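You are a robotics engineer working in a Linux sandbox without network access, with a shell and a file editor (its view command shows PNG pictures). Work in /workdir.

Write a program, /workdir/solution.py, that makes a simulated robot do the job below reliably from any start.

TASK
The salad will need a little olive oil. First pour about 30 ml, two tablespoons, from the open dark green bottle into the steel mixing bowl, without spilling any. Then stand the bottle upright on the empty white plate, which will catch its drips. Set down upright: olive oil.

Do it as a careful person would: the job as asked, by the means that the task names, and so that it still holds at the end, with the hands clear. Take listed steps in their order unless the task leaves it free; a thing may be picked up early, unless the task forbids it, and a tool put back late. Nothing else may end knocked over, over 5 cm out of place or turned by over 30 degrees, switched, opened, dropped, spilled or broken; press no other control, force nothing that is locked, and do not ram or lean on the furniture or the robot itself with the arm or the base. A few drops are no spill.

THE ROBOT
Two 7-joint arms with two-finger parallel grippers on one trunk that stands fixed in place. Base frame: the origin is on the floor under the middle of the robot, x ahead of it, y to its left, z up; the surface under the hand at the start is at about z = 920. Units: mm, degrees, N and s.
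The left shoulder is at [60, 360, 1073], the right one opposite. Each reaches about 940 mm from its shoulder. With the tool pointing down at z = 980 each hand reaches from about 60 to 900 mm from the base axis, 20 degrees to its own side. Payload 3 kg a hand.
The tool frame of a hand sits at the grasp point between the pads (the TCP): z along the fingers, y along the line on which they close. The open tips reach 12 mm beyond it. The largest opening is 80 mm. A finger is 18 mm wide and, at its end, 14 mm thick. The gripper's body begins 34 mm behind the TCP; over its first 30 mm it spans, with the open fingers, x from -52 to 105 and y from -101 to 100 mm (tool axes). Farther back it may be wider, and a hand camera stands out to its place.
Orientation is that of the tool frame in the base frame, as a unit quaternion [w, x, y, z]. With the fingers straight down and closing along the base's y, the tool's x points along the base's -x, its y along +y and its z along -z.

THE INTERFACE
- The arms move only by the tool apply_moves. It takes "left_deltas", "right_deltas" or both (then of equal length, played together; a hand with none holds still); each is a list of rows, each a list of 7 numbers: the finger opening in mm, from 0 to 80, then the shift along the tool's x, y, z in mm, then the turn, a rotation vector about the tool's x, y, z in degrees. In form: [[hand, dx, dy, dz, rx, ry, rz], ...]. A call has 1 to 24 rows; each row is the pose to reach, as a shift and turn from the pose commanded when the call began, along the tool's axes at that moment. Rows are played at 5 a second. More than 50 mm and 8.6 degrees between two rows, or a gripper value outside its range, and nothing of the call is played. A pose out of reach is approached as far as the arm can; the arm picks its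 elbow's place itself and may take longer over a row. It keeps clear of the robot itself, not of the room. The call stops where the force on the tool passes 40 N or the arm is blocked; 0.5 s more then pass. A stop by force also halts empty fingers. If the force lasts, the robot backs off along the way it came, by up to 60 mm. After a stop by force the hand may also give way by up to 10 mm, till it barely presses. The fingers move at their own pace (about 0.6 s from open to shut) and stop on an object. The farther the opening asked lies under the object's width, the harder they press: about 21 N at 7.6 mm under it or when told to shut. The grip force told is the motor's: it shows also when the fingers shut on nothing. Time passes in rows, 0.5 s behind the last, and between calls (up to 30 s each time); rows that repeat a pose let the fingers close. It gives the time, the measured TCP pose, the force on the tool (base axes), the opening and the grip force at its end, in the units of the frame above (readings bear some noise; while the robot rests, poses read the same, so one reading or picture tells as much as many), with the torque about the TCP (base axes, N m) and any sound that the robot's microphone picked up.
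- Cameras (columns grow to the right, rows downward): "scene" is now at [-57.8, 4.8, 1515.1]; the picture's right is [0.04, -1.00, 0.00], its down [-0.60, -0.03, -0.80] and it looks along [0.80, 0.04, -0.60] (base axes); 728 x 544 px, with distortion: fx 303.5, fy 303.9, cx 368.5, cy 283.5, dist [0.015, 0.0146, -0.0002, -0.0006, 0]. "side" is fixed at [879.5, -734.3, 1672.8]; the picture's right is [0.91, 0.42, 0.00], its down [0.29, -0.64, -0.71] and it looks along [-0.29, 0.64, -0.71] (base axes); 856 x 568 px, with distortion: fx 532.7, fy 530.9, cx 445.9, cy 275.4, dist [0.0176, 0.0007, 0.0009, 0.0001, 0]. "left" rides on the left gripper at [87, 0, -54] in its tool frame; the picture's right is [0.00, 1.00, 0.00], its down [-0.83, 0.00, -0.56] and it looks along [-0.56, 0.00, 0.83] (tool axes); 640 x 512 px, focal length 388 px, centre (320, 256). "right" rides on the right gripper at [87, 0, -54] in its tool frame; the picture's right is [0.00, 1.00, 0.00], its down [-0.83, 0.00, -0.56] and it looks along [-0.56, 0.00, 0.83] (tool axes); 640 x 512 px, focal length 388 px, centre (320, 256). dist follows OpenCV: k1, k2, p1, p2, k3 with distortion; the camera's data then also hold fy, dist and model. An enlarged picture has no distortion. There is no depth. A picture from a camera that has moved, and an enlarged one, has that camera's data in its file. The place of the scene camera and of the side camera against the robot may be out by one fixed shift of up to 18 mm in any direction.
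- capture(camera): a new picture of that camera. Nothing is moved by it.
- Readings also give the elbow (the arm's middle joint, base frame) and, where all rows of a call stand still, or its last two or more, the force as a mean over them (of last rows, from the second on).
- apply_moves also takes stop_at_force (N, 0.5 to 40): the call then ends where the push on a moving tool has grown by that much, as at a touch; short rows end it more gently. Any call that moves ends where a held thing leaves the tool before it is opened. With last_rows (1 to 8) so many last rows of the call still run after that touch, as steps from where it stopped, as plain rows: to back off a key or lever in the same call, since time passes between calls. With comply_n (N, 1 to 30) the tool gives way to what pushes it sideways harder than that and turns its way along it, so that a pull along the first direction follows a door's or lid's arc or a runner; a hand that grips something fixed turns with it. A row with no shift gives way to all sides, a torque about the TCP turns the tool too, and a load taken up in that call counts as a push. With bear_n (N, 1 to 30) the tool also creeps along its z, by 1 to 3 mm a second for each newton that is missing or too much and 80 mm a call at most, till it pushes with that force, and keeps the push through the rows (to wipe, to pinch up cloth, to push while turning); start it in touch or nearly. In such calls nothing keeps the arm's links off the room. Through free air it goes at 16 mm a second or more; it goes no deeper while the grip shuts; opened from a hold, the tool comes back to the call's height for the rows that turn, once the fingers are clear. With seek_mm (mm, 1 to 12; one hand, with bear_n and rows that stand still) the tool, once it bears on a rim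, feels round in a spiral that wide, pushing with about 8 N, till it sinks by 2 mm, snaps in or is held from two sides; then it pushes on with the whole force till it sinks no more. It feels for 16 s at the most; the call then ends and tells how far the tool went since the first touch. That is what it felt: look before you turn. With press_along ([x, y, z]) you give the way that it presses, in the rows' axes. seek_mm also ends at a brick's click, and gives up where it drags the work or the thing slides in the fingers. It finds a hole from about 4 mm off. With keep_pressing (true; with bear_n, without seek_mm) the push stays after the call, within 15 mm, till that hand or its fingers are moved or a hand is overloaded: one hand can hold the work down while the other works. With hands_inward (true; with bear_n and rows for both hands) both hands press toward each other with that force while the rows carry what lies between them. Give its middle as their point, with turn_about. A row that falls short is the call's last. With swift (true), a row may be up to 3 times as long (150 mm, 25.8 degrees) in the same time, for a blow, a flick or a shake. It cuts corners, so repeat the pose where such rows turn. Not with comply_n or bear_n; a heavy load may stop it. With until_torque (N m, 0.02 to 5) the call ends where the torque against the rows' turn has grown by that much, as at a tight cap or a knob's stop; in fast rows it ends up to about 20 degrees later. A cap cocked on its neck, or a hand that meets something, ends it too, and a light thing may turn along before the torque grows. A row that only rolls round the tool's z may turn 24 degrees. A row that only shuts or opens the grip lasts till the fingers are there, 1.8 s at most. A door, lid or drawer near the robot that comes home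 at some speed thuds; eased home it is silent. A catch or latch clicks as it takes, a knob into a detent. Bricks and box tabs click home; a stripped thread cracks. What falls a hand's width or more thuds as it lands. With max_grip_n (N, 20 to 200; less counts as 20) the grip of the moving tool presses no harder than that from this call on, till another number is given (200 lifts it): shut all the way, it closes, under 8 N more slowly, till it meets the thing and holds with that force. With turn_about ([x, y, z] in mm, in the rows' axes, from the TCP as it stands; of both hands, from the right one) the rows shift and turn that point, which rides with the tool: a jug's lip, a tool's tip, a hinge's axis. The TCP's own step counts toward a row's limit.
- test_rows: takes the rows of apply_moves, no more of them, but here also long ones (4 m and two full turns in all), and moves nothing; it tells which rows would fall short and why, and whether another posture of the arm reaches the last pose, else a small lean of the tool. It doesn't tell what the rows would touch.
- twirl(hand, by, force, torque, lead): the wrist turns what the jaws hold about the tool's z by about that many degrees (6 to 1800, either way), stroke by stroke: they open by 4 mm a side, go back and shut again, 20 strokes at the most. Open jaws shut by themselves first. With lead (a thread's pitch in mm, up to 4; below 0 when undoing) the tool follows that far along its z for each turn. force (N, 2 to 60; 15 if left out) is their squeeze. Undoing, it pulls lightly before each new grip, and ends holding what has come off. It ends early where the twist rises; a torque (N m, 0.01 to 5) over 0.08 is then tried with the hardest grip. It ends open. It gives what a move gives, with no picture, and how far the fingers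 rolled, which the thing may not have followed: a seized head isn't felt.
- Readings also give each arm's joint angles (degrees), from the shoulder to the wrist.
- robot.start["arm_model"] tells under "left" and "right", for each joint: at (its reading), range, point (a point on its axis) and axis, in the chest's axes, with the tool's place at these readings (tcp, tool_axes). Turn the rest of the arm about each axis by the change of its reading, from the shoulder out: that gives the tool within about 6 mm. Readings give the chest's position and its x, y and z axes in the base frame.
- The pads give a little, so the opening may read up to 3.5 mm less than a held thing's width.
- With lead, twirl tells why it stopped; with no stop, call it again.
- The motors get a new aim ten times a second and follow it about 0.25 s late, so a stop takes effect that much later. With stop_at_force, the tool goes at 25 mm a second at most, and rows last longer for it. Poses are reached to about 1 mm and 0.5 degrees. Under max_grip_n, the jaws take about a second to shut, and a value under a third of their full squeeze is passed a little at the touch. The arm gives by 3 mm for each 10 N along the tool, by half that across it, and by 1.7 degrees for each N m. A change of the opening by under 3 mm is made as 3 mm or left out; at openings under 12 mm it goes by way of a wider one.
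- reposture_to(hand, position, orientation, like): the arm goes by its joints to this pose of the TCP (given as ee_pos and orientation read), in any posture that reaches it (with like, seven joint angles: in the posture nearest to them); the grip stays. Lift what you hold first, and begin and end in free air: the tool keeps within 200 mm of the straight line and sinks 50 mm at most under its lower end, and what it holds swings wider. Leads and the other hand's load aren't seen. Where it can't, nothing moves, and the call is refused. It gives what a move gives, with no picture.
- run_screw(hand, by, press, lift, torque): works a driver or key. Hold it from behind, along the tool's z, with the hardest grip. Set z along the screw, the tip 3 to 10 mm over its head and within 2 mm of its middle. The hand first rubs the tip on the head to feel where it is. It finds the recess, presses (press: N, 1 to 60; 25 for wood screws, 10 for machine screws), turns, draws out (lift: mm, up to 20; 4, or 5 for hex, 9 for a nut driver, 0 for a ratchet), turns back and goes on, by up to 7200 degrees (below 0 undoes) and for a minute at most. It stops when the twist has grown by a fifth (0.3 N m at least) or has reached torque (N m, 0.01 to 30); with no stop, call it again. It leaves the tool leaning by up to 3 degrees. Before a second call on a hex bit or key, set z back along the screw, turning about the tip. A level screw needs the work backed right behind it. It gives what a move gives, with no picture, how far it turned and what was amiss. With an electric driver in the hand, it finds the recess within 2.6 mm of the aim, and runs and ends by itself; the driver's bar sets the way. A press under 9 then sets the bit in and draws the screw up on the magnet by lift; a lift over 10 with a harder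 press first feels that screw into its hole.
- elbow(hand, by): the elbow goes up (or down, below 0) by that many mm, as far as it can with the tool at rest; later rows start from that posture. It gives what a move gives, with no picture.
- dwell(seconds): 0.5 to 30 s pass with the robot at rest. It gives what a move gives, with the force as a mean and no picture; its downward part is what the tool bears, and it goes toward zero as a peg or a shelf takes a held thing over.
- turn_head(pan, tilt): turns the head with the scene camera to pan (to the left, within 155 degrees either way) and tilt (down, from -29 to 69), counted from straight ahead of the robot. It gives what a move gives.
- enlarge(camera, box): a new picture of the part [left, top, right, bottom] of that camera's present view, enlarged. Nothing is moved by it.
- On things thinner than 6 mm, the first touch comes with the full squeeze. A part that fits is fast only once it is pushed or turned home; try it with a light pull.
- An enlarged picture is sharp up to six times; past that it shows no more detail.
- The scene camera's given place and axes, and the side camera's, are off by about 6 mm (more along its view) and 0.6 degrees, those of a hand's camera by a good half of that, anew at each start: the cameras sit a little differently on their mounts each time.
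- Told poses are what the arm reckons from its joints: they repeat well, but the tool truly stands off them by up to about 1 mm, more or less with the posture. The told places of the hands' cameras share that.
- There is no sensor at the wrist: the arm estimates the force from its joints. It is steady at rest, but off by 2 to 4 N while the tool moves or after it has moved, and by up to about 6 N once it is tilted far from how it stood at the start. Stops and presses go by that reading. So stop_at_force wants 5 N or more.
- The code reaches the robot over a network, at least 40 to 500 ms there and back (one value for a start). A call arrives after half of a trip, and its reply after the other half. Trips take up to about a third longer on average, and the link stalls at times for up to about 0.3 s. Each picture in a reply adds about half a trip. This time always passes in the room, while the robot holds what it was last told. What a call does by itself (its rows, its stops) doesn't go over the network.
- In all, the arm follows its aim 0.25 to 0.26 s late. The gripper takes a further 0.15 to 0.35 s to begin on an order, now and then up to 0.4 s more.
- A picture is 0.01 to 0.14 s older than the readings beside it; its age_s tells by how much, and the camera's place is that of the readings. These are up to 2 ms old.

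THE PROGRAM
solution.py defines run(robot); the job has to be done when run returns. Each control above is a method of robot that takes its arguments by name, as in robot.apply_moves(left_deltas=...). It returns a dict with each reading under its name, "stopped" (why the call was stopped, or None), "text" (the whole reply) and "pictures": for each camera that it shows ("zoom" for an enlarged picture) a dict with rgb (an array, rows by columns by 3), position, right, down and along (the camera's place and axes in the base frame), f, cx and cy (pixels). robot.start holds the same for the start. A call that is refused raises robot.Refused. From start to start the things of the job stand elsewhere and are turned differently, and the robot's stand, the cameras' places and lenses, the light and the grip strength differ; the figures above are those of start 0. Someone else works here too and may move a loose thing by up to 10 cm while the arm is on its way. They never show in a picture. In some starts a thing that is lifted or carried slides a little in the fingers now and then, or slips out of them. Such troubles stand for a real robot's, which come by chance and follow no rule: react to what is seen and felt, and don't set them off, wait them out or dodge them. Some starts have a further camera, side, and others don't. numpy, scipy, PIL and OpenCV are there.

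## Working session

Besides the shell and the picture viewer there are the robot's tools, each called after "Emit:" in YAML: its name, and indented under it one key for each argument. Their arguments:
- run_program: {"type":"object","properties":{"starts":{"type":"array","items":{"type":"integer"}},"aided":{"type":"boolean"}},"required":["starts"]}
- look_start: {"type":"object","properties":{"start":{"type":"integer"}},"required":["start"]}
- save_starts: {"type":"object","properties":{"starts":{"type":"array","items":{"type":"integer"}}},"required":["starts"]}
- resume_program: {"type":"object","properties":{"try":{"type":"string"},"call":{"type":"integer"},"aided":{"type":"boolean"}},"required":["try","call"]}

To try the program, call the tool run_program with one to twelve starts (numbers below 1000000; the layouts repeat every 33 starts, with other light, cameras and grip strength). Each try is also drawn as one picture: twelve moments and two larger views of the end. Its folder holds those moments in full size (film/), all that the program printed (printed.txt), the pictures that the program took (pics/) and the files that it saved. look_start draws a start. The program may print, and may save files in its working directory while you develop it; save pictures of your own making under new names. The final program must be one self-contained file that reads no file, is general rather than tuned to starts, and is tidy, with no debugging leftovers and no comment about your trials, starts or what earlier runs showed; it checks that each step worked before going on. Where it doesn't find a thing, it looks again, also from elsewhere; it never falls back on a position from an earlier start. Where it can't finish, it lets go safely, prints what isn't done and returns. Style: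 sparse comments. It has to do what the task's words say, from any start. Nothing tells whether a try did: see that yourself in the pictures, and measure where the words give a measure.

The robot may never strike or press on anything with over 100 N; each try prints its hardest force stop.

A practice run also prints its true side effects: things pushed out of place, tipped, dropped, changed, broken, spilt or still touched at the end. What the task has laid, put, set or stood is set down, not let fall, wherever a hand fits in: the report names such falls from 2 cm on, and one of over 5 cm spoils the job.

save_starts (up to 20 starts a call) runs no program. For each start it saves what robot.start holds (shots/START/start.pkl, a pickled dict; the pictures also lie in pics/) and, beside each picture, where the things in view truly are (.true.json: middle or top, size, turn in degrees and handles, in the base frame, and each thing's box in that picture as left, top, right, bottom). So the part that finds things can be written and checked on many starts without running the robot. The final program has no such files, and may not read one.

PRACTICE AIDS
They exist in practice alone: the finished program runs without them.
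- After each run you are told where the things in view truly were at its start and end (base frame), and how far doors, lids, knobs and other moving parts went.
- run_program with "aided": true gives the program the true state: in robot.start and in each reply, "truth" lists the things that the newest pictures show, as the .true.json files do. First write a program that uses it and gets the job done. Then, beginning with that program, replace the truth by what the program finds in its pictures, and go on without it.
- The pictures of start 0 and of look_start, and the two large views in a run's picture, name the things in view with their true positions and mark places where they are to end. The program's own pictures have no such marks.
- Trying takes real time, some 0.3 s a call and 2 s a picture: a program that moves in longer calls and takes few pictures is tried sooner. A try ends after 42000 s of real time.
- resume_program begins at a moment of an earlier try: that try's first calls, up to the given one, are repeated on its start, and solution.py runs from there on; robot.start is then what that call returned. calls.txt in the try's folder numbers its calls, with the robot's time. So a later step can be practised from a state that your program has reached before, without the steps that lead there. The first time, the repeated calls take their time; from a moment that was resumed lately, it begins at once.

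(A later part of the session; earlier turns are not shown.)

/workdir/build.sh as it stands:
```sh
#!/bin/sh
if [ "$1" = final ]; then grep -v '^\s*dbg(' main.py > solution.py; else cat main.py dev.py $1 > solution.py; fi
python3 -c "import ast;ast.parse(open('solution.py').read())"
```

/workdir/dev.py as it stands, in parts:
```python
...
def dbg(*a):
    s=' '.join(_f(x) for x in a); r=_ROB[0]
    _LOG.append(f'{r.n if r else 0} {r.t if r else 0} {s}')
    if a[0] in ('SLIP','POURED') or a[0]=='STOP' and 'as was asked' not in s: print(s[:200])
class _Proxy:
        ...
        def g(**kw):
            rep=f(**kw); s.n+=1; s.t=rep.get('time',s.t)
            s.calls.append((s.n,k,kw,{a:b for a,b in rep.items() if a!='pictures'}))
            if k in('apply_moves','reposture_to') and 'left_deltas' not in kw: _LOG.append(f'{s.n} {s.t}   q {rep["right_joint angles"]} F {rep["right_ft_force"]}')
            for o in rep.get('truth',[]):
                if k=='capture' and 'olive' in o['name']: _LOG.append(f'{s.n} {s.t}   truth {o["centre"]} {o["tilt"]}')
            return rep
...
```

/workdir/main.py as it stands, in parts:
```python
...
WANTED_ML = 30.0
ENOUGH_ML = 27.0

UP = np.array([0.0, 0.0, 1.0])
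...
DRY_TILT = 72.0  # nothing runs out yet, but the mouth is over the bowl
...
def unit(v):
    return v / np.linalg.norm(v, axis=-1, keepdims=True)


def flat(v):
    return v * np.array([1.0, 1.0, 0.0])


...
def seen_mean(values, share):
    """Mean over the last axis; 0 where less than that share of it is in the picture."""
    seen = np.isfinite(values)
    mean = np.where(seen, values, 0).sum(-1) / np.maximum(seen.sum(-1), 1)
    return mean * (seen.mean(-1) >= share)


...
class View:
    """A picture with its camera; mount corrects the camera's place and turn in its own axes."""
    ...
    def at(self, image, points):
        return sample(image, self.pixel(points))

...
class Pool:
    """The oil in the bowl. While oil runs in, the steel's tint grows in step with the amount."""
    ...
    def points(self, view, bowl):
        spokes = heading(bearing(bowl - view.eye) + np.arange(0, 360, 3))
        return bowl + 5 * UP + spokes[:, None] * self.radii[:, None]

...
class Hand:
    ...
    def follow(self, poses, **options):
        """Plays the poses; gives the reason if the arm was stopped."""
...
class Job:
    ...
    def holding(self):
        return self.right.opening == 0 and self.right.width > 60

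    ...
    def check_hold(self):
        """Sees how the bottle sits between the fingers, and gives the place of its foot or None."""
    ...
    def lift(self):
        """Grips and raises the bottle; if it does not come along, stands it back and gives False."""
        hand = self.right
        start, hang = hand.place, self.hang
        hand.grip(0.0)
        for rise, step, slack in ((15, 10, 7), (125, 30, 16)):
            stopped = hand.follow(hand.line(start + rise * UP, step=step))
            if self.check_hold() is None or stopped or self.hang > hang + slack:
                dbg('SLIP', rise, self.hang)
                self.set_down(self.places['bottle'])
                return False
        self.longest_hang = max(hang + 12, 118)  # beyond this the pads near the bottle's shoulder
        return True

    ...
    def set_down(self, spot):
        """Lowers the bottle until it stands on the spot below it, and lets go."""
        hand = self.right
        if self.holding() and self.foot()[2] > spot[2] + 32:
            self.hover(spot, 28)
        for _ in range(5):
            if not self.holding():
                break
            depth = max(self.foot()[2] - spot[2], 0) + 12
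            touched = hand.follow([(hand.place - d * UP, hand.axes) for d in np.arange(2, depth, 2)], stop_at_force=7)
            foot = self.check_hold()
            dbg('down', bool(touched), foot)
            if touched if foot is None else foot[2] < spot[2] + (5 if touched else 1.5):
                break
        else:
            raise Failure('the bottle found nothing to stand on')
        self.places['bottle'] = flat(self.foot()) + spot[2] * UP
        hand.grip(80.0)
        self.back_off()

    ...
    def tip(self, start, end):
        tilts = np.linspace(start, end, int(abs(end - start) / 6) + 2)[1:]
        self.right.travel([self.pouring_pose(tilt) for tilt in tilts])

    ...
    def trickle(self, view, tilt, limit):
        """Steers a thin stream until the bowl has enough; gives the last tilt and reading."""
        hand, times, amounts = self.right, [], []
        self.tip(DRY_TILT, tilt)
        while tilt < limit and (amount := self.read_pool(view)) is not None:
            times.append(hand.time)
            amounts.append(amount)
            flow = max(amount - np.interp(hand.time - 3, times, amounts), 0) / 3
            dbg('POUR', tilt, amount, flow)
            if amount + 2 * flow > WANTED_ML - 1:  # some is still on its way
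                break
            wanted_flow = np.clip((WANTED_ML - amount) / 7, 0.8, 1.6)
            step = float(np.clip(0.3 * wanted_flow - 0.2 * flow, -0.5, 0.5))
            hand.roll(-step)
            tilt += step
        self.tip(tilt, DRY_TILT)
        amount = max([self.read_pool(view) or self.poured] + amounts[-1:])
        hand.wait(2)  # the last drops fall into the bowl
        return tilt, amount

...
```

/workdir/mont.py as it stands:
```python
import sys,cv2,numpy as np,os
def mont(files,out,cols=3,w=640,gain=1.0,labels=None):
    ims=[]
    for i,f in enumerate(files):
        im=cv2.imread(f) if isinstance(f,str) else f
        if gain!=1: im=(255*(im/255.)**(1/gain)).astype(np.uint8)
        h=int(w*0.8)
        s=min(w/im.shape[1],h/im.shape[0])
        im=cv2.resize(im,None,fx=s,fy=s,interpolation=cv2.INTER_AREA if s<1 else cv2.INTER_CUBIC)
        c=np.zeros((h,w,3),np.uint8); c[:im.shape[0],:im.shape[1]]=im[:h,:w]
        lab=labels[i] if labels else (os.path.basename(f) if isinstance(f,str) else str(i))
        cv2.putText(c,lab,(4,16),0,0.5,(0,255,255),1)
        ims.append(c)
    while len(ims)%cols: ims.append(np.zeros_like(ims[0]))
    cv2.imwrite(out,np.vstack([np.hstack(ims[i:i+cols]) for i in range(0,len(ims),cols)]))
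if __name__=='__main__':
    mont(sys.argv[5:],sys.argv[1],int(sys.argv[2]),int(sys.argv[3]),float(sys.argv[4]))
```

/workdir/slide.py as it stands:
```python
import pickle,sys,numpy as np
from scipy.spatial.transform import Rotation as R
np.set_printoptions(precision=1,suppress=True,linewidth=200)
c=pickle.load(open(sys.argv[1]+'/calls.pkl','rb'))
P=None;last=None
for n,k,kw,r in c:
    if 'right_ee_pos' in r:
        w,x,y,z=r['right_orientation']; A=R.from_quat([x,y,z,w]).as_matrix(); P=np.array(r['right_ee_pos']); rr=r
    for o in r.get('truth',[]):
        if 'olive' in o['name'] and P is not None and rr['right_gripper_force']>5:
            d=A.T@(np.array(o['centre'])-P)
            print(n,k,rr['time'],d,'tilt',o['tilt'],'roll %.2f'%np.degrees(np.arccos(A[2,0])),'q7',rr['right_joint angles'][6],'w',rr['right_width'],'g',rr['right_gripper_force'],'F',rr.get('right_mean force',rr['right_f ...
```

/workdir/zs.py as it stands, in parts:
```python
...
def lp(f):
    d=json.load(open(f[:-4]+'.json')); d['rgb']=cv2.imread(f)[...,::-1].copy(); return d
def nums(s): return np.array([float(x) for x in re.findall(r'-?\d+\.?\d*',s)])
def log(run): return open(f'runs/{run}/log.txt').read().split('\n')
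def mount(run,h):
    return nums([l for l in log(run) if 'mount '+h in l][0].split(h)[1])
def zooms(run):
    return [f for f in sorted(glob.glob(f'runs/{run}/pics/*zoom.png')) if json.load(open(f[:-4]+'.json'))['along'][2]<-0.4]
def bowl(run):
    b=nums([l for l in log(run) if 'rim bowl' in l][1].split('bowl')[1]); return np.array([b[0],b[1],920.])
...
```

```bash
cd /workdir && for r in 015_start1 015_start9 015_start19 015_start38; do echo $r; grep -E ' POUR | raw ' runs/$r/log.txt | grep POUR | awk '{printf "%s:%s/%s ", $4,$5,$6}'; echo; grep ' raw ' runs/$r/log.txt | tail -1; grep ' hold ' runs/$r/log.txt | sed 's/.*hold//' | tr -s ' ' | tr '\n' ';'; echo; grep -E 'rim|same' runs/$r/log.txt | grep -v 'same 0.9' | sed 's/.*rim//' | tr -s ' ' | tr '\n' ';'; echo; done
```

```text
015_start1
89.19:0.00/0.00 89.67:0.00/0.00 90.15:0.00/0.00 90.63:0.00/0.00 91.11:0.00/0.00 91.59:0.00/0.00 92.07:0.01/0.00 92.55:0.00/0.00 93.03:0.57/0.19 93.47:2.90/0.96 93.76:7.78/2.53 93.73:13.36/3.98 93.41:18.02/4.45 93.01:20.89/3.75 92.65:22.19/2.38 92.51:22.40/1.11 92.61:23.22/0.63 92.77:23.23/0.32 93.00:25.60/0.97 93.04:24.99/0.59 93.17:26.74/0.95 93.22:27.25/0.60 93.33:28.26/0.88 
108 106.5   raw 29.63
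 [-96.43 0.17 6.56] 0.81 80.10; [-96.48 0.34 6.77] 0.75 77.30; [-114.74 -0.92 2.01] 0.31 49.00; [-112.8 0.45 -0.54] 0.29 49.00; [-97.47 -0.57 6.35] 0.80 79.80; [-97.34 1.09 7.11] 0.69 77.00; [-97.99 0.71 6.8 ] 0.70 77.00; [-98.28 -0.27 9.19] 0.79 76.20; [-98.29 -0.32 8.92] 0.95 76.20; [-108.57 0.25 9.72] 0.76 75.90; [-113.3 0.5 9.72] 0.69 75.90; [-117.78 0.59 10.58] 0.52 75.90; [-122.51 3.51 14.11] 0.48 75.90;
 bowl [ 884.52 -183.08 114.78] 1.00; plate [448.71 254.5 105.1 ] 1.00; bowl [ 883.79 -182.5 114.99] 1.00; plate [448.63 255.48 105.64] 1.00; plate [448.46 255.62 105.7 ] 0.85; plate [448.53 255.75 105.54] 0.93; plate [448.44 255.56 105.65] 0.90; plate [448.96 254.09 104.6 ] 0.99; plate [448.44 255.56 105.65] 0.90; plate [448.96 254.09 104.6 ] 0.99;
015_start9
89.50:0.00/0.00 89.98:0.00/0.00 90.46:0.00/0.00 90.94:0.00/0.00 91.42:0.00/0.00 91.90:0.00/0.00 92.38:0.00/0.00 92.86:0.00/0.00 93.34:1.39/0.46 93.73:4.40/1.47 93.91:9.02/3.01 93.79:13.20/4.04 93.46:17.31/4.60 93.02:19.10/3.88 92.71:21.37/3.03 92.48:22.08/1.89 92.44:21.02/0.77 92.67:21.62/0.31 92.97:21.12/0.00 93.35:22.35/0.37 93.60:23.52/0.68 93.74:26.82/1.85 
83 66.7   raw 27.61
 [-113.59 0.34 7.54] 0.72 80.00; [-114.81 -0.41 8.01] 0.67 77.50; [-113.6 -0.46 7.98] 0.65 77.50; [-113.32 -0.56 7.17] 0.76 77.50; [-113.87 -0.11 7.09] 0.79 77.50; [-113.59 -0.15 7.03] 0.76 77.50; [-113.85 -0.01 7.02] 0.84 77.50; [-113.18 -0.94 8.15] 0.73 77.50; [-114.46 -0.88 7.55] 0.63 77.50;
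 bowl [ 792.97 -194. 115.12] 1.00; plate [483.3 72.03 105.96] 1.00; bowl [ 793.82 -198.07 115.9 ] 0.98; plate [481.6 73.38 106. ] 1.00; plate [481.72 73.59 105.84] 0.90; plate [481.71 73.51 105.82] 0.87; plate [481.65 73.76 105.79] 0.98; plate [481.15 73.69 104.27] 0.91; plate [481.65 73.76 105.79] 0.98; plate [481.15 73.69 104.27] 0.91;
015_start19
89.71:0.25/0.00 90.19:0.21/0.00 90.67:0.21/0.00 91.15:0.29/0.01 91.63:0.32/0.03 92.11:0.32/0.04 92.58:0.55/0.10 93.04:0.71/0.13 93.49:2.73/0.80 93.81:6.16/1.91 93.91:11.55/3.65 93.66:15.34/4.58 93.22:18.02/4.67 92.77:18.89/3.34 92.58:18.94/1.90 92.67:21.28/1.65 92.72:21.34/0.98 92.89:21.83/0.97 93.05:22.10/0.66 93.25:22.42/0.37 93.50:23.44/0.62 93.66:24.31/0.79 93.75:25.67/1.15 93.76:26.33/1.15 93.77:27.21/1.15 
89 66.2   raw 28.66
 [-96.2 -0.5 7.4] 0.60 79.90; [-96.6 -0.69 7.18] 0.65 77.60; [-96.45 -0.62 6.87] 0.70 77.60; [-96.63 -0.37 7.45] 0.74 77.60; [-95.79 0.54 7.12] 0.82 77.60; [-97.07 -0.09 6.41] 0.92 77.60; [-96.52 -0.12 7.4 ] 0.62 77.60; [-97.91 -0.36 7.81] 0.55 77.60; [-96.6 -0.2 7.09] 0.61 77.60;
 bowl [ 940.3 -236.55 116.09] 0.98; plate [609.99 185.72 105.65] 1.00; bowl [ 939.75 -235.48 115.2 ] 1.00; plate [610.01 185.44 105.74] 1.00; plate [610.04 185.5 105.64] 0.76; plate [610.16 185.61 105.57] 0.71; plate [610.04 185.41 105.7 ] 0.93; plate [609.36 187.51 105.08] 0.98; plate [610.04 185.41 105.7 ] 0.93; plate [609.36 187.51 105.08] 0.98;
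015_start38
90.92:0.13/0.00 91.40:0.17/0.01 91.87:0.09/0.00 92.35:0.06/0.00 92.83:0.09/0.00 93.31:0.16/0.03 93.79:0.67/0.19 94.23:2.62/0.83 94.54:7.70/2.38 94.55:11.24/3.02 94.42:14.88/2.88 94.33:17.40/2.33 94.34:20.38/2.12 94.33:21.21/1.45 94.42:22.31/0.87 94.57:23.77/0.93 94.65:25.16/1.03 94.69:26.10/0.89 94.75:26.79/0.64 94.86:27.85/0.66 
79 82.3   raw 29.28
 [-96.44 0.08 7.03] 0.79 80.00; [-96.63 -0.24 7.23] 0.79 76.40; [-97.11 -0.56 7.24] 0.78 76.40; [-96.6 -1.32 5.81] 0.83 76.40; [-96.56 -1.05 6.23] 0.85 76.40; [-96.42 0.54 6.87] 0.81 76.40; [-97.29 0.19 7.36] 0.63 76.40; [-96.9 -1.9 6.89] 0.70 76.40; [-97.38 -0.99 7.16] 0.76 76.40;
 bowl [ 684.94 -213.6 114.49] 1.00; plate [524.53 178.65 105.66] 1.00; bowl [ 688.66 -219.93 116.06] 0.98; plate [522.15 177.62 105.89] 1.00; plate [522.25 178.05 105.67] 0.90; plate [522.34 178.24 105.56] 0.82; plate [522.21 178.05 105.7 ] 0.89; plate [520.78 182.78 105.02] 0.96; plate [522.21 178.05 105.7 ] 0.89; plate [520.78 182.78 105.02] 0.96;
```

```bash
cd /workdir && cat > sim.py <<'E'
import numpy as np
rng=np.random.default_rng(0)
def run(win,gw,gf,lead,aim,wmin,wmax,V0=0,rtt=None):
    rtt=rng.uniform(0.05,0.66) if rtt is None else rtt
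    a=5.3/45**1.7*rng.uniform(.8,1.3); thr=rng.uniform(22,34); th=-rng.uniform(0.5,2.); lag=rng.uniform(.3,.7)
    t=0;V=0;cmd=th;on=False;hist=[0.]*40;T=[];A=[];dt=.05
    def adv(d):
        nonlocal t,V,th,on
        for _ in range(int(round(d/dt))):
            th+=(cmd-th)*dt/.3; h=18*th-V
            on=(h>thr) or (on and h>0)
            V+=dt*a*max(h,0)**1.7*on; t+=dt; hist.append(V)
    for n in range(80):
        now=t; adv(rtt*1.0); m=V0+hist[-1-int(lag/dt)]+(rng.normal(0,.45) if V>3 else 0); adv(rtt+.1)
        T.append(now);A.append(m); f=max(m-np.interp(now-win,T,A),0)/win
        if m+lead*f>aim: break
        adv(rtt/2); cmd+=np.clip(gw*np.clip((30-m)/7,wmin,wmax)-gf*f,-.5,.5); adv(.7)
    adv(rtt/2+.1); cmd-=20; adv(2)
    return V0+V,n
for p in [(3,.3,.2,2,29,.8,1.6),(3,.3,.2,1.2,30,.8,1.6),(2.5,.25,.12,1.5,30,.8,1.6),(2.5,.25,.14,1.5,30,.8,1.6),(2,.25,.14,1.5,30,.8,1.6),(2.5,.22,.12,1.5,30,.6,1.8),(2.5,.25,.14,2,30.3,.6,1.6)]:
    o=[]
    for V0,rtt in ((0,.06),(0,.35),(0,.66),(26,.06),(26,.6),(20,.35)):
        r=np.array([run(*p,V0,rtt) for _ in range(60)]); o.append('%4.1f±%.1f(%4.1f) n%2d'%(r[:,0].mean(),r[:,0].std(),r[:,0].max(),r[:,1].mean()))
    print(p,' | '.join(o))
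E
python3 sim.py
```

```text
(3, 0.3, 0.2, 2, 29, 0.8, 1.6) 27.8±0.8(29.9) n19 | 28.8±0.8(30.5) n15 | 29.5±1.0(32.0) n12 | 31.3±1.2(34.1) n13 | 33.9±1.9(38.6) n12 | 30.7±1.3(33.5) n 8
(3, 0.3, 0.2, 1.2, 30, 0.8, 1.6) 29.5±0.6(31.0) n21 | 30.5±0.8(32.8) n16 | 30.9±0.8(32.8) n13 | 32.3±1.2(34.8) n13 | 35.5±2.0(39.9) n12 | 32.2±1.6(36.8) n 9
(2.5, 0.25, 0.12, 1.5, 30, 0.8, 1.6) 28.9±0.8(30.7) n19 | 30.1±1.1(32.1) n15 | 31.0±0.8(32.7) n13 | 31.9±1.1(34.0) n16 | 34.9±1.8(39.6) n14 | 31.4±1.3(33.9) n10
(2.5, 0.25, 0.14, 1.5, 30, 0.8, 1.6) 29.2±0.8(30.5) n21 | 30.2±0.8(31.8) n16 | 30.7±0.9(32.9) n14 | 32.0±1.0(34.4) n15 | 35.2±1.8(39.3) n15 | 31.6±1.3(34.9) n10
(2, 0.25, 0.14, 1.5, 30, 0.8, 1.6) 28.8±1.1(30.8) n20 | 30.1±0.9(32.0) n16 | 30.9±0.9(32.6) n14 | 31.6±1.0(33.3) n15 | 34.7±1.8(38.7) n15 | 31.2±1.3(34.5) n10
(2.5, 0.22, 0.12, 1.5, 30, 0.6, 1.8) 29.0±0.7(30.3) n21 | 30.0±0.8(31.9) n16 | 30.7±0.7(32.4) n14 | 31.7±1.0(34.4) n23 | 34.7±1.8(39.1) n23 | 31.0±1.1(34.3) n11
(2.5, 0.25, 0.14, 2, 30.3, 0.6, 1.6) 28.4±1.0(30.5) n20 | 29.6±0.9(31.6) n16 | 30.2±0.9(32.6) n14 | 31.4±0.9(34.3) n21 | 34.6±1.8(39.1) n19 | 30.5±1.1(32.8) n10
```

```bash
cd /workdir && python3 slide.py runs/015_start1 2>/dev/null | grep -v enlarge | cut -c1-135 | tail -14; ls runs/015_start1/pics/*right.png | tail -4 | xargs python3 mont.py view/a.png 4 480 1.0
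```

```text
115 capture 121.9 [5.2 0.4 9.9] tilt 1 roll 0.00 q7 -54.6 w 75.9 g 24.9 F [3.1, 0.5, -5.0] z 1210.8
118 apply_moves 123.7 [4.6 0.3 9.9] tilt 1 roll 0.00 q7 -54.5 w 75.9 g 24.8 F [3.4, 1.0, -4.4] z 1210.4
119 apply_moves 126.9 [4.6 0.5 9.9] tilt 1 roll 0.00 q7 -54.5 w 75.9 g 25.1 F [3.7, 0.7, -4.5] z 1210.4
120 capture 126.9 [ 4.6 -0.5  9.5] tilt 1 roll 0.00 q7 -54.5 w 75.9 g 25.1 F [3.7, 0.7, -4.5] z 1210.4
121 test_rows 126.9 [ 4.6 -0.5  9.5] tilt 1 roll 0.00 q7 -54.5 w 75.9 g 25.1 F [3.7, 0.7, -4.5] z 1210.4
122 apply_moves 132.5 [2.  0.4 9.7] tilt 1 roll 0.08 q7 -49.9 w 75.9 g 25.2 F [2.6, -0.6, -5.0] z 1140.0
123 capture 132.5 [2.  0.4 9.7] tilt 1 roll 0.08 q7 -49.9 w 75.9 g 25.2 F [2.6, -0.6, -5.0] z 1140.0
124 capture 132.5 [2.  0.4 9.7] tilt 1 roll 0.08 q7 -49.9 w 75.9 g 25.2 F [2.6, -0.6, -5.0] z 1140.0
125 apply_moves 134.6 [-2.6  0.4  8.9] tilt 2 roll 0.00 q7 -44.5 w 75.9 g 25.4 F [2.1, 0.1, -5.0] z 1077.6
126 capture 134.6 [-2.6  0.4  8.9] tilt 2 roll 0.00 q7 -44.5 w 75.9 g 25.4 F [2.1, 0.1, -5.0] z 1077.6
127 capture 134.6 [-2.6  0.4  8.9] tilt 2 roll 0.00 q7 -44.5 w 75.9 g 25.4 F [2.1, 0.1, -5.0] z 1077.6
128 apply_moves 136.5 [-2.6  0.   8.9] tilt 2 roll 0.00 q7 -44.0 w 75.9 g 24.9 F [2.9, 0.8, -5.2] z 1071.6
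129 apply_moves 140.6 [-3.2 -0.3  9. ] tilt 2 roll 0.08 q7 -41.7 w 75.9 g 25.5 F [3.1, 1.5, -3.7] z 1044.2
130 capture 140.6 [-3.2 -0.3  9. ] tilt 2 roll 0.08 q7 -41.7 w 75.9 g 25.5 F [3.1, 1.5, -3.7] z 1044.2
```

View /workdir/view/a.png

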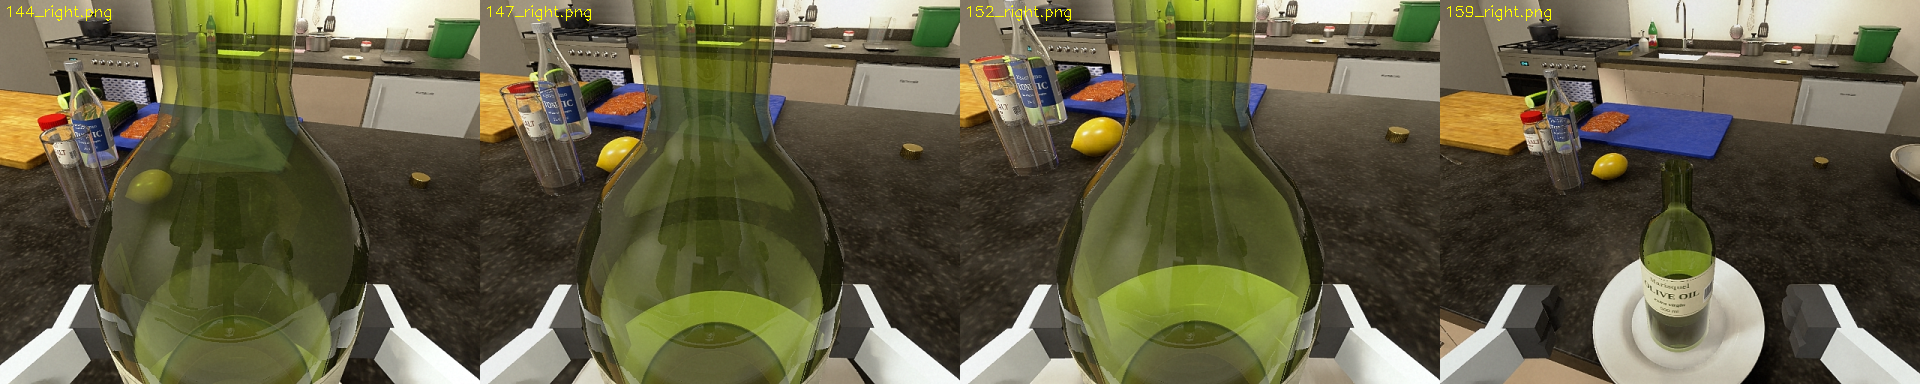

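```bash
cd /workdir && python3 - <<'E'
s=open('main.py').read()
def rep(a,b):
    global s
    assert s.count(a)==1,a
    s=s.replace(a,b)
rep("""        for _ in range(5):
            if not self.holding():
                break
            depth = max(self.foot()[2] - spot[2], 0) + 12
            touched = hand.follow([(hand.place - d * UP, hand.axes) for d in np.arange(2, depth, 2)], stop_at_force=7)
            foot = self.check_hold()
            dbg('down', bool(touched), foot)
            if touched if foot is None else foot[2] < spot[2] + (5 if touched else 1.5):
                break
        else:
""","""        touches = 0
        for _ in range(5):
            if not self.holding():
                break
            depths = np.arange(2, max(self.foot()[2] - spot[2], 0) + 12, 2)
            touches += bool(hand.follow([(hand.place - d * UP, hand.axes) for d in depths], stop_at_force=7))
            foot = self.check_hold()
            dbg('down', touches, foot)
            if touches > 1 or foot is not None and foot[2] < spot[2] + (7 if touches else 1):
                break
        else:
""")
rep("((15, 10, 7), (125, 30, 16))","((28, 10, 10), (125, 30, 18))")
rep("""            flow = max(amount - np.interp(hand.time - 3, times, amounts), 0) / 3
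""","""            flow = max(amount - np.interp(hand.time - 2.5, times, amounts), 0) / 2.5
""")
rep("""            if amount + 2 * flow > WANTED_ML - 1:  # some is still on its way
""","""            if amount + 1.3 * flow > aim:  # some is still on its way
""")
rep("""        self.tip(DRY_TILT, tilt)
""","""        aim = WANTED_ML - (2 if self.poured > 15 else 0)  # a new stream begins with a gush
        self.tip(DRY_TILT, tilt)
""")
rep("0.3 * wanted_flow - 0.2 * flow","0.25 * wanted_flow - 0.14 * flow")
rep("ENOUGH_ML = 27.0","ENOUGH_ML = 26.0")
open('main.py','w').write(s)
E
./build.sh; cat > summ.py <<'E'
import sys,re,glob
from zs import *
for d in sorted(sum([glob.glob('runs/'+p+'*') for p in sys.argv[1:]],[])):
    r=d[5:]; L=log(r); g=lambda k:[l for l in L if k in l]
    hold=[nums(l.split('hold')[1]) for l in g(' hold ')]
    hq=[h[3] for h in hold if h[4]>60]
    sq=[nums(l.split('bottle')[1])[-1] for l in g('  bottle')]; nq=[nums(l)[-1] for l in g('  near')]
    lv=[nums(l)[-1] for l in g('  level')]; rb=[nums(l)[-1] for l in g('rim bowl')]; rp=[nums(l)[-1] for l in g('rim plate')]
    err=[np.linalg.norm(nums(l.split('] [')[1])[:3]) for l in g(' go ')]; ang=[nums(l)[-1] for l in g(' go ')]
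    q=np.array([nums(l.split('q')[1])[:7] for l in g('   q ')])
    m=lambda x:'%.2f'%min(x) if x else '-'
    print(r,'hang %.0f-%.0f'%(-hold[0][0],-hold[-1][0]),'q hold',m(hq),'bot',m(sq),'near',m(nq),'lev',m(lv),'bowl',m(rb),'plate',m(rp),'same',m([nums(l)[-1] for l in g('same')]),
      'err %.1f %.1f'%(max(err),max(ang)),'tests',sum('every row' not in l for l in g(' test ')),'st230',len(g('stage 230')),'n',len(g(' POUR ')),[l.split('POURED')[1] for l in g('POURED')],[l.split(' ',2)[2][:30] for l in g('SLIP')])
E
```

```text
(no output)
```

Emit:
run_program:
  starts: [35,37,39,40,41,43]
  aided: true

```text
start 35: the program ran to its end; ended at 144 s after 101 calls; force stops 0; side effects: none; picture: runs/016_start35/film.png
truly, at the start (base frame, mm): olive oil bottle middle [692.0, -5.0, 1034.0], turned 97.0 degrees; steel mixing bowl middle [773.0, -260.0, 955.0], turned -130.0 degrees; salad plate middle [517.0, 245.0, 932.0], turned -82.0 degrees; tall glass middle [730.0, 485.0, 995.0], turned -90.0 degrees
truly, at the end (base frame, mm): olive oil bottle middle [519.0, 246.0, 1040.0], turned 120.0 degrees; steel mixing bowl middle [773.0, -260.0, 955.0], turned -130.0 degrees; salad plate middle [517.0, 245.0, 932.0], turned -82.0 degrees; tall glass middle [730.0, 485.0, 995.0], turned -90.0 degrees; bottle cap middle [894.0, 603.0, 1121.0], turned -65.0 degrees
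truly, parts that move: top end island unit drawer slides from 0 (shut) to 475 (open) mm: 0 at the start, 0 to 0 on the way, 0 at the end; second end island unit drawer slides from 0 (shut) to 475 (open) mm: 0 at the start, 0 to 0 on the way, 0 at the end
POURED 161.89 131.62 30.26 29.93 -0.34

start 37: the program ran to its end; ended at 107 s after 121 calls; force stops 0; side effects: none; picture: runs/016_start37/film.png
truly, at the start (base frame, mm): olive oil bottle middle [710.0, -47.0, 1034.0], turned -97.0 degrees; steel mixing bowl middle [702.0, -360.0, 955.0], turned 79.0 degrees; salad plate middle [559.0, 169.0, 932.0], turned -112.0 degrees
truly, at the end (base frame, mm): olive oil bottle middle [554.0, 168.0, 1040.0], turned -71.0 degrees; steel mixing bowl middle [702.0, -360.0, 955.0], turned 79.0 degrees; salad plate middle [559.0, 169.0, 932.0], turned -112.0 degrees; tall glass middle [730.0, 485.0, 995.0], turned -90.0 degrees; bottle cap middle [894.0, 603.0, 1121.0], turned -65.0 degrees; lemon middle [800.0, 420.0, 948.0], turned -50.0 degrees
truly, parts that move: top end island unit drawer slides from 0 (shut) to 475 (open) mm: 0 at the start, 0 to 0 on the way, 0 at the end; second end island unit drawer slides from 0 (shut) to 475 (open) mm: 0 at the start, 0 to 0 on the way, 0 at the end
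POURED 204.17 171.14 33.04 30.28 -2.75

start 39: the program ran to its end; ended at 126 s after 103 calls; force stops 0; side effects: none; picture: runs/016_start39/film.png
truly, at the start (base frame, mm): olive oil bottle middle [860.0, 39.0, 1034.0], turned 177.0 degrees; steel mixing bowl middle [847.0, -283.0, 955.0], turned 175.0 degrees; salad plate middle [624.0, 270.0, 932.0], turned -87.0 degrees
truly, at the end (base frame, mm): olive oil bottle middle [625.0, 272.0, 1040.0], turned -161.0 degrees; steel mixing bowl middle [847.0, -283.0, 955.0], turned 175.0 degrees; salad plate middle [624.0, 270.0, 932.0], turned -87.0 degrees; tall glass middle [730.0, 535.0, 995.0], turned -90.0 degrees; lemon middle [800.0, 470.0, 948.0], turned -50.0 degrees; bottle cap middle [894.0, 653.0, 1121.0], turned -65.0 degrees
truly, parts that move: top end island unit drawer slides from 0 (shut) to 475 (open) mm: 0 at the start, 0 to 0 on the way, 0 at the end; second end island unit drawer slides from 0 (shut) to 475 (open) mm: 0 at the start, 0 to 0 on the way, 0 at the end
POURED 184.70 153.54 31.16 30.40 -0.75

start 40: the program ran to its end; ended at 103 s after 105 calls; force stops 0; side effects: none; picture: runs/016_start40/film.png
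truly, at the start (base frame, mm): olive oil bottle middle [856.0, 2.0, 1034.0], turned 172.0 degrees; steel mixing bowl middle [835.0, -341.0, 955.0], turned 52.0 degrees; salad plate middle [570.0, 71.0, 932.0], turned 24.0 degrees
truly, at the end (base frame, mm): olive oil bottle middle [573.0, 72.0, 1040.0], turned -172.0 degrees; steel mixing bowl middle [835.0, -341.0, 955.0], turned 52.0 degrees; salad plate middle [570.0, 71.0, 932.0], turned 24.0 degrees; tall glass middle [780.0, 485.0, 995.0], turned -90.0 degrees
truly, parts that move: top end island unit drawer slides from 0 (shut) to 475 (open) mm: 0 at the start, 0 to 0 on the way, 0 at the end; second end island unit drawer slides from 0 (shut) to 475 (open) mm: 0 at the start, 0 to 0 on the way, 0 at the end
POURED 192.07 160.99 31.08 26.46 -4.62

start 41: the program ran to its end; ended at 124 s after 103 calls; force stops 0; side effects: none; picture: runs/016_start41/film.png
truly, at the start (base frame, mm): olive oil bottle middle [692.0, 144.0, 1034.0], turned -68.0 degrees; steel mixing bowl middle [836.0, -146.0, 955.0], turned -81.0 degrees; salad plate middle [507.0, 293.0, 932.0], turned -97.0 degrees; tall glass middle [730.0, 585.0, 995.0], turned -90.0 degrees; lemon middle [800.0, 520.0, 948.0], turned -50.0 degrees
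truly, at the end (base frame, mm): olive oil bottle middle [510.0, 290.0, 1040.0], turned -51.0 degrees; steel mixing bowl middle [836.0, -146.0, 955.0], turned -81.0 degrees; salad plate middle [507.0, 293.0, 932.0], turned -97.0 degrees; tall glass middle [730.0, 585.0, 995.0], turned -90.0 degrees
truly, parts that move: top end island unit drawer slides from 0 (shut) to 475 (open) mm: 0 at the start, 0 to 0 on the way, 0 at the end
POURED 194.84 166.77 28.06 29.94 1.87

start 43: the program ran to its end; ended at 107 s after 121 calls; force stops 0; side effects: none; picture: runs/016_start43/film.png
truly, at the start (base frame, mm): olive oil bottle middle [789.0, -10.0, 1034.0], turned -86.0 degrees; steel mixing bowl middle [889.0, -221.0, 955.0], turned 5.0 degrees; salad plate middle [700.0, 228.0, 932.0], turned -86.0 degrees
truly, at the end (base frame, mm): olive oil bottle middle [697.0, 230.0, 1040.0], turned -74.0 degrees; steel mixing bowl middle [889.0, -221.0, 955.0], turned 5.0 degrees; salad plate middle [700.0, 228.0, 932.0], turned -86.0 degrees; tall glass middle [780.0, 535.0, 995.0], turned -90.0 degrees
truly, parts that move: top end island unit drawer slides from 0 (shut) to 475 (open) mm: 0 at the start, 0 to 0 on the way, 0 at the end; second end island unit drawer slides from 0 (shut) to 475 (open) mm: 0 at the start, 0 to 0 on the way, 0 at the end
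POURED 169.53 138.77 30.76 31.20 0.44
```

```bash
cd /workdir && python3 summ.py 016; for r in 016_start40 016_start37; do grep -E ' POUR ' runs/$r/log.txt | awk '{printf "%s:%s/%s ", $4,$5,$6}'; grep ' raw ' runs/$r/log.txt | tail -1; done; python3 - <<'E'
from zs import *; from mont import mont
fs=[];lab=[]
for r in ('016_start40','016_start37','016_start41','016_start35'):
    z=zooms(r); fs+=[z[0],z[-2],z[-1]]; lab+=[r]*3
mont(fs,'view/a.png',6,310,1.0,lab)
E
```

```text
016_start35 hang 96-96 q hold 0.72 bot 0.88 near 0.84 lev 0.81 bowl 1.00 plate 0.82 same 0.95 err 1.9 0.5 tests 0 st230 1 n 17 [' 161.89 131.62 30.26 29.93 -0.34'] []
016_start37 hang 97-127 q hold 0.57 bot 0.89 near 0.73 lev 0.93 bowl 0.71 plate 0.78 same 0.96 err 2.5 0.5 tests 0 st230 1 n 27 [' 204.17 171.14 33.04 30.28 -2.75'] []
016_start39 hang 96-96 q hold 0.45 bot 0.86 near 0.72 lev 0.96 bowl 0.81 plate 0.70 same 0.96 err 2.1 0.5 tests 0 st230 1 n 18 [' 184.70 153.54 31.16 30.40 -0.75'] []
016_start40 hang 98-98 q hold 0.74 bot 0.92 near 0.70 lev 0.99 bowl 0.74 plate 0.77 same 0.97 err 2.0 0.7 tests 0 st230 1 n 19 [' 192.07 160.99 31.08 26.46 -4.62'] []
016_start41 hang 95-96 q hold 0.71 bot 0.86 near 0.76 lev 0.96 bowl 1.00 plate 0.82 same 0.96 err 2.6 0.5 tests 0 st230 1 n 18 [' 194.84 166.77 28.06 29.94 1.87'] []
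016_start43 hang 95-105 q hold 0.56 bot 0.76 near 0.47 lev 0.88 bowl 0.99 plate 0.66 same 0.97 err 1.8 0.6 tests 0 st230 1 n 27 [' 169.53 138.77 30.76 31.20 0.44'] []
90.20:0.06/0.00 90.60:0.03/0.00 91.00:0.07/0.00 91.40:0.15/0.04 91.80:0.05/0.00 92.20:0.03/0.00 92.60:0.07/0.00 93.00:0.21/0.07 93.39:0.58/0.22 93.76:2.71/1.04 94.01:4.34/1.60 94.19:6.69/2.16 94.28:9.24/2.41 94.35:13.11/3.19 94.30:16.04/3.40 94.22:18.90/3.25 94.16:21.19/2.84 94.08:24.33/2.97 93.87:26.46/2.82 77 65.3   raw 26.23
89.49:0.00/0.00 89.89:0.00/0.00 90.29:0.00/0.00 90.69:0.00/0.00 91.09:0.00/0.00 91.49:0.00/0.00 91.89:0.00/0.00 92.29:0.00/0.00 92.69:0.00/0.00 93.09:0.28/0.11 93.47:2.53/1.01 93.73:6.77/2.70 93.75:10.88/4.24 93.56:14.55/4.62 93.31:17.40/4.25 93.12:19.81/3.41 93.01:20.80/2.50 92.98:21.59/1.68 93.05:21.46/0.66 93.26:22.23/0.57 93.46:23.38/0.72 93.60:24.31/1.14 93.64:25.14/1.11 93.68:25.78/0.91 93.76:26.28/0.75 93.85:27.62/0.99 93.91:28.79/1.21 93 68.7   raw 30.28
```

View /workdir/view/a.png

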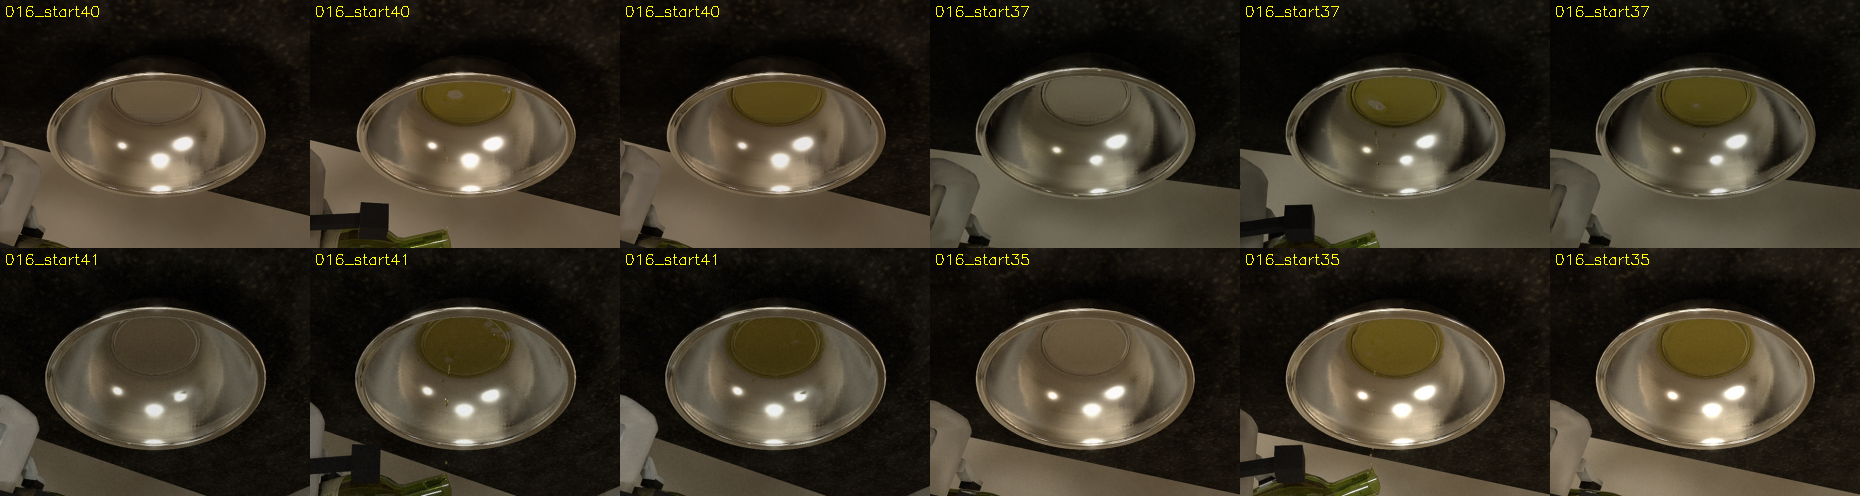

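```bash
cd /workdir && cat > gauge.py <<'E'
from zs import *
import sys
np.set_printoptions(precision=2,suppress=True,linewidth=200)
rows=[]
for d in sorted(glob.glob('runs/01[05-9]*')+glob.glob('runs/011_start12')+glob.glob('runs/02*')):
    r=d[5:]
    try: P=[nums(l.split('POURED')[1]) for l in log(r) if 'POURED' in l]
    except FileNotFoundError: continue
    if len(P)!=1 or len(P[0])<3: continue
    true=P[0][0]-P[0][1]; fs=zooms(r); b=bowl(r); m=mount(r,'left')
    A,B=lp(fs[0]),lp(fs[-1]); va,vb=View(A,m),View(B,m); pool=Pool(va,b); pts=pool.points(va,b); wall=pool.radii>68
    at_rim=pts+(va.eye-pts)*64/(va.eye[2]-pts[...,2:]); seen=pool.matt&(np.linalg.norm(flat(at_rim-b),axis=-1)<102.5)
    sn=unit(va.eye-b)[2]; row=[]
    def ch(p,v): return np.stack([v.at(cv2.blur(p['rgb'][...,k].astype(np.float32),(3,3)),pts) for k in range(3)],-1)
    a,c=ch(A,va),ch(B,vb)
    for off in (0,12):
        t=np.log(c+off+.5)-np.log(a+off+.5); t-=np.median(t[seen&wall],0)
        I=[(seen_mean(np.where(seen,t[...,k],np.nan).T,.1)*np.pi*pool.radii)[~wall].sum()*sn*.0087 for k in range(3)]
        row+=[(I[1]-I[2])/true,-I[2]/true]
    core=seen&(pool.radii<30); area=(seen_mean(np.where(seen,(t[...,1]-t[...,2])>.2,np.nan).T,.1)*np.pi*pool.radii)[~wall].sum()/100
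    print(r.ljust(12),'%.1f'%true,'el %.0f'%np.degrees(np.arcsin(sn)),'dry',np.median(a[core],0).round(),'wet',np.median(c[core],0).round(),np.array(row),'area %.0f'%area,'seen %.2f'%seen[:,:112].mean())
    rows.append(row)
rows=np.array(rows); print(rows.mean(0),rows.std(0)/rows.mean(0))
E
python3 gauge.py
```

```text
010_start33  32.5 el 42 dry [121. 102.  75.] wet [97. 79. 24.] [1.37 1.65 1.   1.25] area 97 seen 0.92
011_start12  27.3 el 41 dry [95. 81. 57.] wet [86. 70. 23.] [1.34 1.66 0.97 1.24] area 91 seen 0.89
015_start1   28.3 el 45 dry [89. 75. 53.] wet [80. 66. 21.] [1.42 1.75 1.02 1.31] area 90 seen 0.96
015_start19  27.7 el 41 dry [93. 83. 60.] wet [69. 60. 19.] [1.43 1.8  1.01 1.31] area 92 seen 0.90
015_start38  29.7 el 43 dry [87. 78. 59.] wet [81. 70. 25.] [1.3  1.62 0.97 1.24] area 93 seen 0.94
015_start9   27.0 el 44 dry [86. 69. 44.] wet [84. 65. 18.] [1.44 1.76 1.   1.28] area 87 seen 0.96
016_start35  30.3 el 44 dry [98. 82. 58.] wet [98. 80. 25.] [1.28 1.58 0.97 1.24] area 91 seen 0.96
016_start37  33.0 el 41 dry [94. 87. 66.] wet [80. 71. 22.] [1.26 1.55 0.9  1.14] area 92 seen 0.90
016_start39  31.2 el 42 dry [84. 70. 49.] wet [75. 60. 17.] [1.39 1.72 0.95 1.23] area 92 seen 0.92
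016_start40  31.1 el 39 dry [102.  85.  62.] wet [87. 70. 24.] [1.15 1.42 0.83 1.06] area 91 seen 0.85
016_start41  28.1 el 44 dry [69. 58. 40.] wet [62. 51. 14.] [1.58 1.93 1.04 1.34] area 91 seen 0.95
016_start43  30.8 el 45 dry [68. 60. 43.] wet [66. 57. 16.] [1.44 1.76 1.   1.27] area 91 seen 0.96
[1.37 1.68 0.97 1.24] [0.08 0.08 0.06 0.06]
```

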